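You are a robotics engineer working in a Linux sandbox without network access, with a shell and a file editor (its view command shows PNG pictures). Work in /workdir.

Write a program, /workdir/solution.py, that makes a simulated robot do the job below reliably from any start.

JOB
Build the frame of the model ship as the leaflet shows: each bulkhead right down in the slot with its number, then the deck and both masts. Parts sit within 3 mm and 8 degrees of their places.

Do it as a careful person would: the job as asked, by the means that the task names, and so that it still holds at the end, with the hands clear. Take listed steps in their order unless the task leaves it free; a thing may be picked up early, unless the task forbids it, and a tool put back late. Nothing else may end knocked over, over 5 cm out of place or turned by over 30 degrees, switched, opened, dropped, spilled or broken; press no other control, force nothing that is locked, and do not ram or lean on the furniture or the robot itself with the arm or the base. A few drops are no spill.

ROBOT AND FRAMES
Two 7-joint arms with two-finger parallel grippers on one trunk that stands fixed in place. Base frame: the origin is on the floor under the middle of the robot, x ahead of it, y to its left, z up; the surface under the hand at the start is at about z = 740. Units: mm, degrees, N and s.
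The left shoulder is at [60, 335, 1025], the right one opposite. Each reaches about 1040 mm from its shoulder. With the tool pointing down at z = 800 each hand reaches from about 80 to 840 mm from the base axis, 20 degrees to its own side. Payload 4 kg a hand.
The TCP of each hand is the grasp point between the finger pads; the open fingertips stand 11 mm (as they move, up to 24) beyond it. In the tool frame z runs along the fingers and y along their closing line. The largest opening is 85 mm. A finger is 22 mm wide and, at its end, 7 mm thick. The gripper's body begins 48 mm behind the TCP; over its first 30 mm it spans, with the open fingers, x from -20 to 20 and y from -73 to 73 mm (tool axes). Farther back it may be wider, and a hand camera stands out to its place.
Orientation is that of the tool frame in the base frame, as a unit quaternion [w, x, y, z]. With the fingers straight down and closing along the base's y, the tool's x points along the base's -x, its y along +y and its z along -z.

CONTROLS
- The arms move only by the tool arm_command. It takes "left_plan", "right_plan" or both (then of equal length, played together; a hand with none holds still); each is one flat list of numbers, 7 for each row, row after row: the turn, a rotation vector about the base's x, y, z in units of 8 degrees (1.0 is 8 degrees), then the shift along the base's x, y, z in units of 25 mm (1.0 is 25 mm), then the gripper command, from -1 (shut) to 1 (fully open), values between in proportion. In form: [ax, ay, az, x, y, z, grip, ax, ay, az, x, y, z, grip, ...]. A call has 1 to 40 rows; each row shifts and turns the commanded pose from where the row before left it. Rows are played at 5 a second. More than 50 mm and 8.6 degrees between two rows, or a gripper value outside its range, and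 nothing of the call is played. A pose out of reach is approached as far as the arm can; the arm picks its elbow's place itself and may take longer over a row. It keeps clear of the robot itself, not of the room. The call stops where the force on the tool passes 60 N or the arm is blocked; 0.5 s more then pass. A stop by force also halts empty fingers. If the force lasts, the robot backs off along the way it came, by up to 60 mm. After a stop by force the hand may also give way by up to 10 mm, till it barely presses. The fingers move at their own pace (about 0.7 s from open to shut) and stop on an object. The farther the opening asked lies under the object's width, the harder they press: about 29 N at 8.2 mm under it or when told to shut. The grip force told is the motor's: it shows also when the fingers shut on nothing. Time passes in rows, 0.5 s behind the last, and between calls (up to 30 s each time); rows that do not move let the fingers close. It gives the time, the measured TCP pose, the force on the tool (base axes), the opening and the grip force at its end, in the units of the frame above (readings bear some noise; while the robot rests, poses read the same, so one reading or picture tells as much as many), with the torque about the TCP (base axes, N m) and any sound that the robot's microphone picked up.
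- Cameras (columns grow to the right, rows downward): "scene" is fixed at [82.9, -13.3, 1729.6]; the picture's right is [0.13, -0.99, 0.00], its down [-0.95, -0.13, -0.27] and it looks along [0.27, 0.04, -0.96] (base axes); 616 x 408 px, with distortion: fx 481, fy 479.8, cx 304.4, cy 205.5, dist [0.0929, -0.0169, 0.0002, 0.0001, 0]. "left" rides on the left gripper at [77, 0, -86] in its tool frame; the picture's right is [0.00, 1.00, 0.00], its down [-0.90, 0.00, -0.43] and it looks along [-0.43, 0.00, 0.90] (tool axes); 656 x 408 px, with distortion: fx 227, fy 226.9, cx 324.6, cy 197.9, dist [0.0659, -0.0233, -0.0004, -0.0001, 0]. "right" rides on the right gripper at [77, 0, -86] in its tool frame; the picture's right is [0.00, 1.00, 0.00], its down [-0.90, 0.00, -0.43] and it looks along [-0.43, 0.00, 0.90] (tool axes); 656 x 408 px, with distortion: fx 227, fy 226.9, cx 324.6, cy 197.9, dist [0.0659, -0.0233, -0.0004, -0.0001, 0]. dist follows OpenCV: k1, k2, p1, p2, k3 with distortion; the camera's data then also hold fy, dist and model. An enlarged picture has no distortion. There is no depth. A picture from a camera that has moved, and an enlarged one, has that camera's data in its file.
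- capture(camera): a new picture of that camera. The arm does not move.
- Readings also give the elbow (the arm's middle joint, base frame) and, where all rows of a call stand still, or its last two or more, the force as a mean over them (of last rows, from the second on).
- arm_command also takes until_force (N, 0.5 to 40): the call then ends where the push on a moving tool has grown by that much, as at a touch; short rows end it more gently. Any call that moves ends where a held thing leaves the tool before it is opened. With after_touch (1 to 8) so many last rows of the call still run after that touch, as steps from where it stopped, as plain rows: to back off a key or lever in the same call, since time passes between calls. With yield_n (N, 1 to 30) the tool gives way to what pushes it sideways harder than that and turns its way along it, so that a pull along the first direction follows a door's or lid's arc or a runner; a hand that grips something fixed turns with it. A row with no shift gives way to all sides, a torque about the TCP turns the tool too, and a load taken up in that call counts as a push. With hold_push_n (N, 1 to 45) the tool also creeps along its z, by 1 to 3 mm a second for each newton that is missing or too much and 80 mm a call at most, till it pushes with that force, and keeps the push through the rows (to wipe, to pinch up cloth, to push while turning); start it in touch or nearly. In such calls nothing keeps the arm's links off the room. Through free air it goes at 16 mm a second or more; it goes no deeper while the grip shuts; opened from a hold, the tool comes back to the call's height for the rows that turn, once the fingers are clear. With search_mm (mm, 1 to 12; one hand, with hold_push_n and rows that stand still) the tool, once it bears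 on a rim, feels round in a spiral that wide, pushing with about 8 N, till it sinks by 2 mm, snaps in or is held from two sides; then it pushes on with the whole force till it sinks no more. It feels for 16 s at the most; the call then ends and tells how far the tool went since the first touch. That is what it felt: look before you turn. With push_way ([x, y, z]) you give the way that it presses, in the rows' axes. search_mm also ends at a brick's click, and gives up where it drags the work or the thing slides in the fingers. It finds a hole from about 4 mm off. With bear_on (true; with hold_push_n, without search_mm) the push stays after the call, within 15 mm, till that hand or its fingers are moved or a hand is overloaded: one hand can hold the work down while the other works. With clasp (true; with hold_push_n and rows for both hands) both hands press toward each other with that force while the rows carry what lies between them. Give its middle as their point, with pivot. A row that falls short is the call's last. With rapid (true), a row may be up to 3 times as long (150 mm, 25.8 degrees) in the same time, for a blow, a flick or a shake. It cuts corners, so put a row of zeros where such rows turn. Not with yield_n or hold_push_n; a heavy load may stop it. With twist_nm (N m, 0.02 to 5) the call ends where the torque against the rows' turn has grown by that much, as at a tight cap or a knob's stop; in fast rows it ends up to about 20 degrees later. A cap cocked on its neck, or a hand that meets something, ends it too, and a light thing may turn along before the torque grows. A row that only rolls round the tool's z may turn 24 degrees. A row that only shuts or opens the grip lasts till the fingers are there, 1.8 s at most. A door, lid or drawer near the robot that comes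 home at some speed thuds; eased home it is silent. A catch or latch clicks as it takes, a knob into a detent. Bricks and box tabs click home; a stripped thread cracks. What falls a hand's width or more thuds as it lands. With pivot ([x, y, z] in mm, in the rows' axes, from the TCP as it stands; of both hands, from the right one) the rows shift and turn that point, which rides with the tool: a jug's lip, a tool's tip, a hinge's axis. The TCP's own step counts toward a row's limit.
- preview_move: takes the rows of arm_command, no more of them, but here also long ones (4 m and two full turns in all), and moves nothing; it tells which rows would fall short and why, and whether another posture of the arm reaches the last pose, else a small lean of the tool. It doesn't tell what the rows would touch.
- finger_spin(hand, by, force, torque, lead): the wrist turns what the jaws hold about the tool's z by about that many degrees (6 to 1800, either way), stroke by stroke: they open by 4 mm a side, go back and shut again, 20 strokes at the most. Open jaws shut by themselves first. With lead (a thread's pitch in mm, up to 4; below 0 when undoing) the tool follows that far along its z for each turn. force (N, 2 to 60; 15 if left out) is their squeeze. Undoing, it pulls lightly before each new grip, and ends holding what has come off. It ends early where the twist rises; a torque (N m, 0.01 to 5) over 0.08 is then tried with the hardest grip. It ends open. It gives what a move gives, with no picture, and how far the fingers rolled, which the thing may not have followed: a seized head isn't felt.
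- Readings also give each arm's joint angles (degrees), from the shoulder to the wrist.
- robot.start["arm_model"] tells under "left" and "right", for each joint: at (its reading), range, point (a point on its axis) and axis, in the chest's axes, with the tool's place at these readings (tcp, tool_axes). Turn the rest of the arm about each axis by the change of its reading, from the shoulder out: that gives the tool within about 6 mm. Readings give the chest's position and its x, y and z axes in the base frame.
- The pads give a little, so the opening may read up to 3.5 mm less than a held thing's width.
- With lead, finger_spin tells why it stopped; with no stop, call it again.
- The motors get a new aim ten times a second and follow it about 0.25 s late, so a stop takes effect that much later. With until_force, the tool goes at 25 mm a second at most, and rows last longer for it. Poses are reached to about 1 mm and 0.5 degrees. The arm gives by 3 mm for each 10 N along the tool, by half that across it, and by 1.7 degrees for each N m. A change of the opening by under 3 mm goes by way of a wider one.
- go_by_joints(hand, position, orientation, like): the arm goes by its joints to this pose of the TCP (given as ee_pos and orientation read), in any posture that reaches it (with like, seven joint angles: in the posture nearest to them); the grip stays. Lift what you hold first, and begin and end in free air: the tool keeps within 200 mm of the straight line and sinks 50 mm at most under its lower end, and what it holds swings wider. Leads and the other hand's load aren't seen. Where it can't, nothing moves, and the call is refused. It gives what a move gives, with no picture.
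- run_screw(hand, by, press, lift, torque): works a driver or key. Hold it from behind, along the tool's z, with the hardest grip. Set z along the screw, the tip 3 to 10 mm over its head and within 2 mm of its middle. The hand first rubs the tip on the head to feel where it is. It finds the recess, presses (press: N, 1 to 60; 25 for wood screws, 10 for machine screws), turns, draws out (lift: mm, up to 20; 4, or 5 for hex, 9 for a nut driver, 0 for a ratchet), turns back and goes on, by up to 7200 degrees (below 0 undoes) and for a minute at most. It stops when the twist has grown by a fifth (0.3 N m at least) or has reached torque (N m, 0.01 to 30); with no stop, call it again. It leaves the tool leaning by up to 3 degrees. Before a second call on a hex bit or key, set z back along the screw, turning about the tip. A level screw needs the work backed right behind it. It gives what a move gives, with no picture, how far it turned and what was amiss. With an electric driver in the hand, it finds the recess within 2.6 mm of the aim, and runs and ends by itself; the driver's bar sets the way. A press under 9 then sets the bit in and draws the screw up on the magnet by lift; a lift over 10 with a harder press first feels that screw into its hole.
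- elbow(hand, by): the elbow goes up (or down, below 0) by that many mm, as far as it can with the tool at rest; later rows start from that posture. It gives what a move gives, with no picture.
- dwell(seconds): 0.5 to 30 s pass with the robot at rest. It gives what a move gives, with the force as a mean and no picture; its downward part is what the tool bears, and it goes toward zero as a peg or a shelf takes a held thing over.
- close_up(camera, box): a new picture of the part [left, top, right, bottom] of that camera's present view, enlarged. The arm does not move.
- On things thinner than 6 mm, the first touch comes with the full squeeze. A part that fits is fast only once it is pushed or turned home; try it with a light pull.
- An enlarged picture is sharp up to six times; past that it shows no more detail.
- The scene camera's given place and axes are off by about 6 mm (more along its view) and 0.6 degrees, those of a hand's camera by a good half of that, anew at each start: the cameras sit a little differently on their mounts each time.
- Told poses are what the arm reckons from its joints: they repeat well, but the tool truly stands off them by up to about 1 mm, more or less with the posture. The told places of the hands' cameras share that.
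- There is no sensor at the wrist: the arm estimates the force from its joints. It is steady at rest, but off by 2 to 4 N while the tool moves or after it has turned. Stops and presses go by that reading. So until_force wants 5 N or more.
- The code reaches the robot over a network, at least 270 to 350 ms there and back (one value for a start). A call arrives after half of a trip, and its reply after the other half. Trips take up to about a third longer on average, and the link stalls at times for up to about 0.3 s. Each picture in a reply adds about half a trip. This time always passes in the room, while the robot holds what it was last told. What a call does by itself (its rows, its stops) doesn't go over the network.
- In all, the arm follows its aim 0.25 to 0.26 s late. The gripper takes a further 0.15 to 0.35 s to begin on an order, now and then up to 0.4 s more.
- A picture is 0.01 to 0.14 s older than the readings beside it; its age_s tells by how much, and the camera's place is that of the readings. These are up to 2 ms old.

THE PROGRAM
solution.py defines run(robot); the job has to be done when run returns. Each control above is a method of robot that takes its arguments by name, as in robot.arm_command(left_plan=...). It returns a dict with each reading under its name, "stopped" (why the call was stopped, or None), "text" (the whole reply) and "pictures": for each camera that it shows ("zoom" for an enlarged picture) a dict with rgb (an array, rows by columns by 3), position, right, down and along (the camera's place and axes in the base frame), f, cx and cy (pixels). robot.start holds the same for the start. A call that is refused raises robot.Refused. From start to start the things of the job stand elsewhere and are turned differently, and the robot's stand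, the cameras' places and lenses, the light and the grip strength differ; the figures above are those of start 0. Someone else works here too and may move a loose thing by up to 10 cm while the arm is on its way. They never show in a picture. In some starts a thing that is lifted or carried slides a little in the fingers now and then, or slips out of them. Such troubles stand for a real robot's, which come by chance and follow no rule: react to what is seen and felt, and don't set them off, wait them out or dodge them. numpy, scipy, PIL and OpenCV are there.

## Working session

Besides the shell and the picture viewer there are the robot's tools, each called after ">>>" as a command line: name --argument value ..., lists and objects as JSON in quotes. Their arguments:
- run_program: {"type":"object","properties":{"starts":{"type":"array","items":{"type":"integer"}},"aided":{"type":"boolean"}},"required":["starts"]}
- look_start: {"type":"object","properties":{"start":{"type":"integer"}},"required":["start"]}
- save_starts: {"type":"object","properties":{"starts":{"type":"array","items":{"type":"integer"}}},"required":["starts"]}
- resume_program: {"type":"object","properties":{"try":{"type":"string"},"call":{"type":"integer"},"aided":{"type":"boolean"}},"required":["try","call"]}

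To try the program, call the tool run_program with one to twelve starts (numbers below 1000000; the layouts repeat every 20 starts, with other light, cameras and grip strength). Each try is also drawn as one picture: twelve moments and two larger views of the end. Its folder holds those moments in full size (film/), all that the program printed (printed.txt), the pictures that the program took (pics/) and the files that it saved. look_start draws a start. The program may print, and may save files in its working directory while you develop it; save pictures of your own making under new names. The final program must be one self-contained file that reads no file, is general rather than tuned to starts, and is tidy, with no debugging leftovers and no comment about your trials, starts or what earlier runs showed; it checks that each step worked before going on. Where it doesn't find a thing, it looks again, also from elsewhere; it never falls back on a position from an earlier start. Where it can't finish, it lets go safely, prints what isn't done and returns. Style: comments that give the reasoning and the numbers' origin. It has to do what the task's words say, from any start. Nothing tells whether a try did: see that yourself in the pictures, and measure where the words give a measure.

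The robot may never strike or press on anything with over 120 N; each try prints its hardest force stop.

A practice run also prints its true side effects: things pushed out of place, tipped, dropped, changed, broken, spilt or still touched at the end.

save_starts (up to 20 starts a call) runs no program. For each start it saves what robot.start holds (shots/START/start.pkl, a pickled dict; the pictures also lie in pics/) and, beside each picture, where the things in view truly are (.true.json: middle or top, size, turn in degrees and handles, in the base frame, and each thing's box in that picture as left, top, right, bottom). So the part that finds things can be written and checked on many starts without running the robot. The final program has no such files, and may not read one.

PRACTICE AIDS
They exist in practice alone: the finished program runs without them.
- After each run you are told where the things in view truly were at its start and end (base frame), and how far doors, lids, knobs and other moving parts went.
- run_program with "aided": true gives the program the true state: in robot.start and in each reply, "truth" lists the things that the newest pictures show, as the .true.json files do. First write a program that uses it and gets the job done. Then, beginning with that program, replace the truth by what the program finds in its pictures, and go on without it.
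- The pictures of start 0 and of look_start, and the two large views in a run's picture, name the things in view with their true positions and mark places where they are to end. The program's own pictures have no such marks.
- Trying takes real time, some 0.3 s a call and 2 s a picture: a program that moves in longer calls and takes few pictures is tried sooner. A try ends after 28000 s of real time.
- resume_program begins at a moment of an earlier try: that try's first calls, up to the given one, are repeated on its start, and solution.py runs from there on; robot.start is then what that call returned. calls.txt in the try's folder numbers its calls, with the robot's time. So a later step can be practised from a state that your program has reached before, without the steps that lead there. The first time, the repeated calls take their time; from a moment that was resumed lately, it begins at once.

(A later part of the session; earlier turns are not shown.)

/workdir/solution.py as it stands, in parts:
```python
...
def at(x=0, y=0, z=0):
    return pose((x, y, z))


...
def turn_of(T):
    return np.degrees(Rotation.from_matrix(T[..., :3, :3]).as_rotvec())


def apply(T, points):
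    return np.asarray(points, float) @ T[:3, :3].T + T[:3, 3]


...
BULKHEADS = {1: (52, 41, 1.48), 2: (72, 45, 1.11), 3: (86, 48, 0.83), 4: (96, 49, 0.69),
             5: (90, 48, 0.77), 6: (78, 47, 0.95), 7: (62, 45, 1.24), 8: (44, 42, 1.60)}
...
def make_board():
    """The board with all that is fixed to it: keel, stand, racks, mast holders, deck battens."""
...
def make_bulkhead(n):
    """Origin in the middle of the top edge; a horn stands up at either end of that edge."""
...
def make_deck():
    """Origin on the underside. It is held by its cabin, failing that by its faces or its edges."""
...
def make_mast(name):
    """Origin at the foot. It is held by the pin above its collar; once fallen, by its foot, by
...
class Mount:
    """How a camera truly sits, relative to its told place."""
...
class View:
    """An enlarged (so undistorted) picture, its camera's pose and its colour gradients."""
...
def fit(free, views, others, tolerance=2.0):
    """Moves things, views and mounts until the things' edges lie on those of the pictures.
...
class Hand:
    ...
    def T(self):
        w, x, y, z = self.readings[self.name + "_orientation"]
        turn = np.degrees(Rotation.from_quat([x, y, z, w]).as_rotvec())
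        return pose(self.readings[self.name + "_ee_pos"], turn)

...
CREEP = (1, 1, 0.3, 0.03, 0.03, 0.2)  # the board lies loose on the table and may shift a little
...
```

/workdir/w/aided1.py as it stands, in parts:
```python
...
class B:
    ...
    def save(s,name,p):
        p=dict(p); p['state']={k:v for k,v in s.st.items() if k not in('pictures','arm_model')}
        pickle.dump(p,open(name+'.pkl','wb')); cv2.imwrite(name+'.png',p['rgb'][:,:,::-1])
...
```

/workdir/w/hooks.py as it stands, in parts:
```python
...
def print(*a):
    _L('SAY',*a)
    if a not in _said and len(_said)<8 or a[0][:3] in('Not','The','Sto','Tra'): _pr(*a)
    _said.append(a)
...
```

View /workdir/w/o.png

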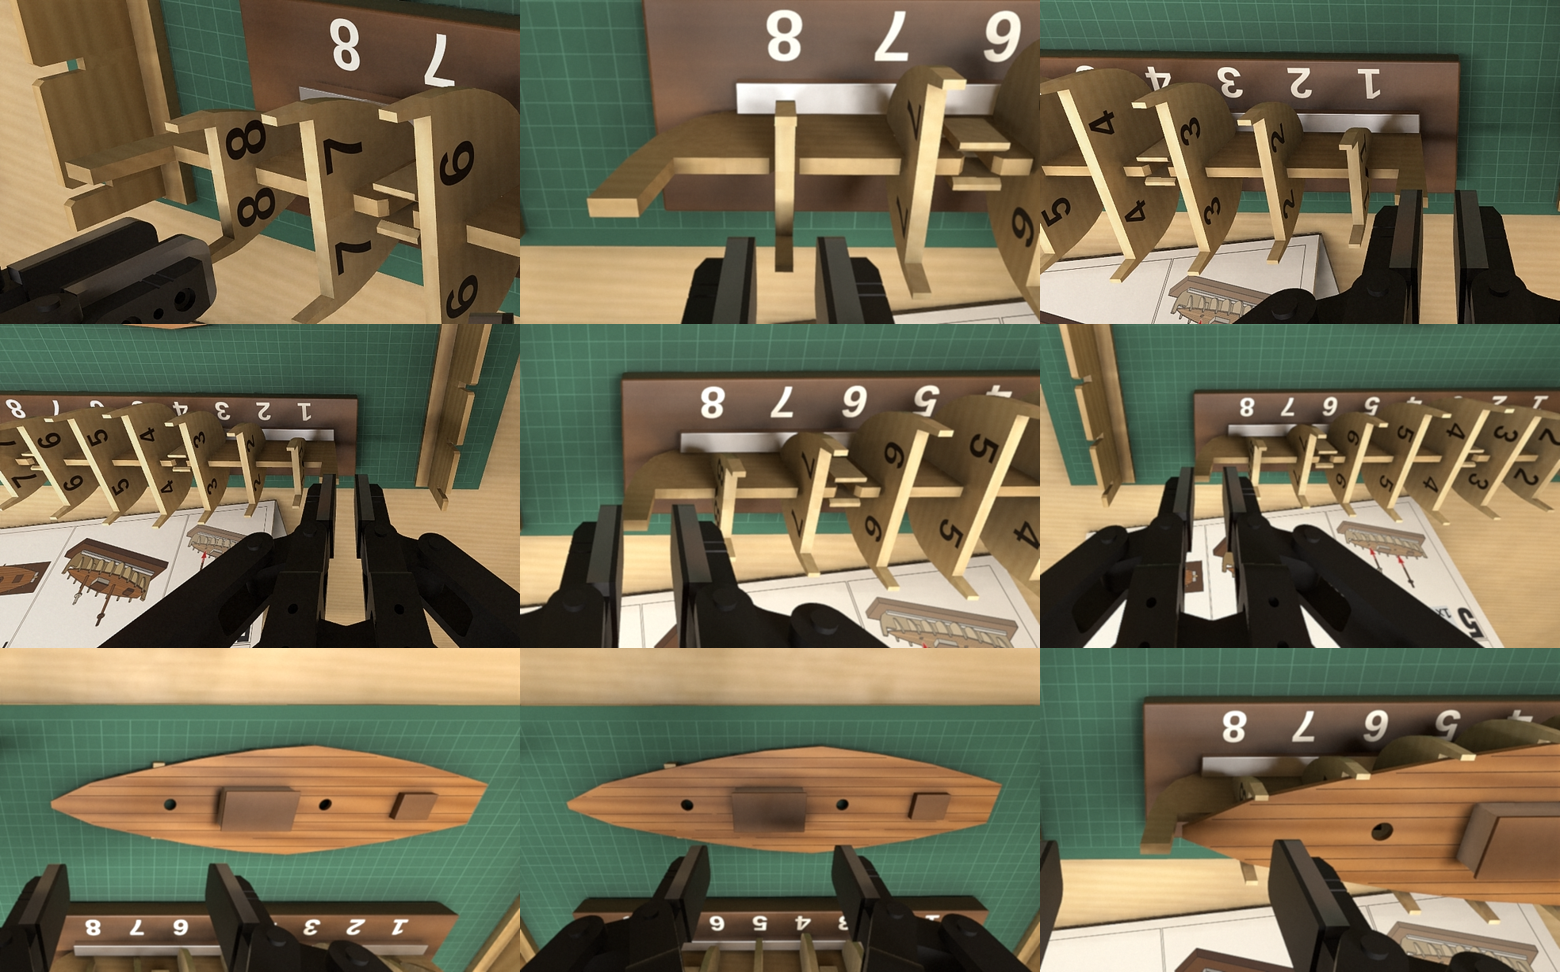

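```bash
cd /workdir; python3 - <<'E'
from PIL import Image
import glob, json, sys
import numpy as np
from solution import *
d='/workdir/runs/023_start128'
fs=sorted(glob.glob(d+'/pics/*_zoom.png'))
calls=[l.split() for l in open(d+'/calls.txt')]
cu=[int(c[0]) for c in calls if c[-1]=='close_up']
m=dict(zip(cu,fs))
ids=(278,279,300,301,322,323,344,345)
ims=[Image.open(m[n]) for n in ids]
w,h=390,243
o=Image.new('RGB',(4*w,2*h))
for i,im in enumerate(ims): o.paste(im.resize((w,h)),((i//2)*w,(i%2)*h))
o.save('/workdir/w/o.png')
L,R=Mount(),Mount()
def load(f,mt):
    p=json.load(open(f[:-3]+'json')); p['rgb']=np.array(Image.open(f).convert('RGB')); return View(p,mt,[])
views=[load(f,L) for f in fs[2:8]]+[load(f,R) for f in fs[8:14]]
b=make_board(); b.T=at(543,0,751)
for t in (6,3,1.5): fit({b:(5,5,5,.03,.03,1),L:(3,3,3,.4,.4,.4),R:(3,3,3,.4,.4,.4)},views,[],t)
ps=[make_bulkhead(n) for n in BULKHEADS]+[make_deck()]
for p in ps: p.T=b.T@p.place
for a,name in ((278,'short mast'),(300,'short mast'),(322,'short mast'),(344,'tall mast')):
    vs=[load(m[a],L),load(m[a+1],R)]
    p=make_mast(name); p.T=b.T@p.place
    fit({b:CREEP,p:(2,)*6},vs,[b,*ps],2)
    off=inv(b.T@p.place)@p.T
    print(a,name,'foot',off[:3,3].round(1),'mid',(apply(off,p.middle)-p.middle).round(1),'turn',turn_of(off).round(1))
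E
```

```text
278 short mast foot [-0.1 -0.   0.3] mid [-0.  -0.   0.3] turn [0.  0.1 0.1]
300 short mast foot [-0.6 -0.7  0.5] mid [-0.5 -0.6  0.5] turn [-0.1  0.2  0.1]
322 short mast foot [-0.5 -0.7  0.6] mid [-0.4 -0.7  0.6] turn [0.  0.1 0.1]
344 tall mast foot [-0.2 -0.3  0.6] mid [-0.3 -0.5  0.6] turn [ 0.1 -0.1  0.3]
```

View /workdir/w/o.png

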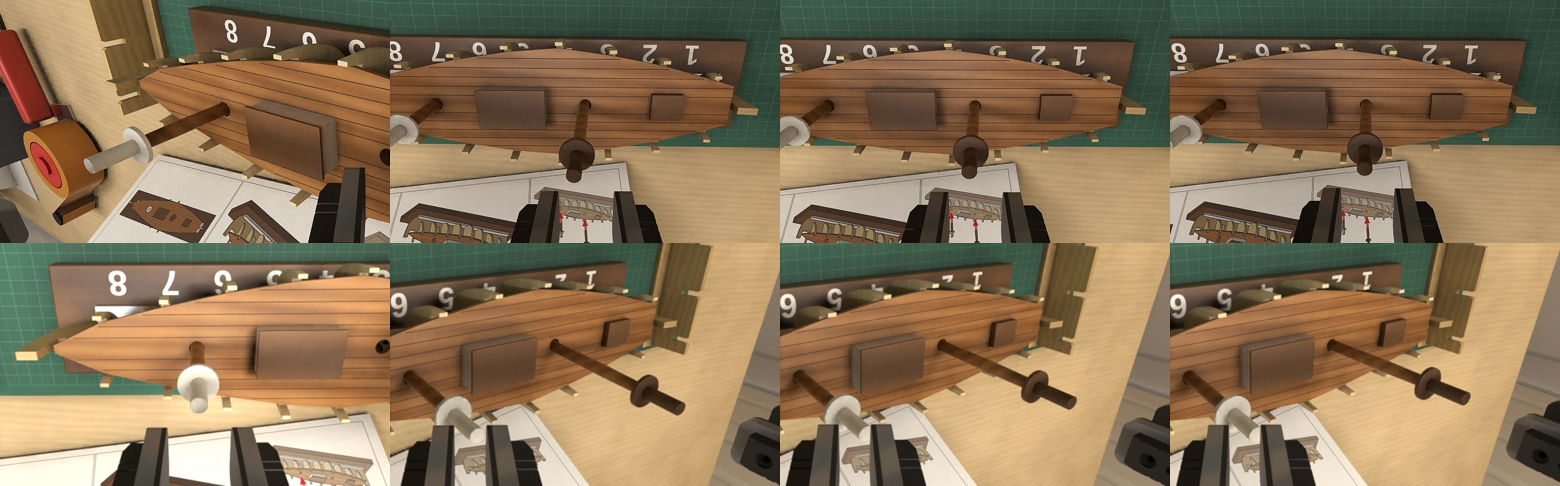

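```bash
cd /workdir; cmp solution.py runs/022_start117/solution.py && cmp solution.py runs/023_start136/solution.py && echo same; grep -nE "open\(|truth|pickle|\.save|imwrite|DROP" solution.py; ls runs | tr '\n' ' '; echo; for d in runs/00[1-4]_*; do echo "$d: $(wc -l < $d/solution.py) lines, $(wc -l < $d/calls.txt) calls, truth refs $(grep -c truth $d/solution.py)"; done; for d in runs/013_* runs/016_*; do echo "$d $(tail -1 $d/printed.txt | cut -c1-90)"; done
```

```text
same
002_start4 003_start4 004_start4 005_start0 005_start1 005_start12 005_start2 005_start3 005_start7 006_start3 008_start1 008_start10 008_start12 008_start16 008_start20 008_start3 008_start5 008_start7 008_start8 008_start9 009_start1 009_start7 010_start1 010_start12 010_start3 010_start5 010_start7 010_start8 011_start5 012_start5 013_start101 013_start102 013_start103 013_start104 013_start105 013_start106 013_start107 013_start108 014_start0 014_start1 014_start2 014_start3 014_start7 014_start8 015_start0 015_start1 015_start12 015_start4 015_start5 015_start9 016_start109 016_start110 016_start111 016_start112 016_start113 016_start114 016_start115 016_start116 017_start113 018_start0 018_start1 018_start113 018_start12 018_start4 018_start7 019_start1 019_start12 019_start4 019_start7 020_start1 020_start12 020_start4 020_start7 021_start0 021_start2 021_start3 021_start5 021_start8 021_start9 022_start117 022_start118 022_start119 022_start120 022_start121 022_start122 022_start123 022_start124 022_start125 022_start126 023_start127 023_start128 023_start129 023_start130 023_start131 023_start132 023_start133 023_start134 023_start135 023_start136 
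runs/002_start4: 62 lines, 12 calls, truth refs 1
runs/003_start4: 90 lines, 42 calls, truth refs 0
runs/004_start4: 96 lines, 53 calls, truth refs 2
runs/013_start101 The ship's frame is built.
runs/013_start102 The ship's frame is built.
runs/013_start103 The ship's frame is built.
runs/013_start104 The ship's frame is built.
runs/013_start105 The ship's frame is built.
runs/013_start106 The ship's frame is built.
runs/013_start107 The ship's frame is built.
runs/013_start108 The ship's frame is built.
runs/016_start109 The ship's frame is built.
runs/016_start110 The ship's frame is built.
runs/016_start111 The ship's frame is built.
runs/016_start112 The ship's frame is built.
runs/016_start113 Not done: bulkhead 2, deck, short mast, tall mast
runs/016_start114 The ship's frame is built.
runs/016_start115 The ship's frame is built.
runs/016_start116 The ship's frame is built.
```

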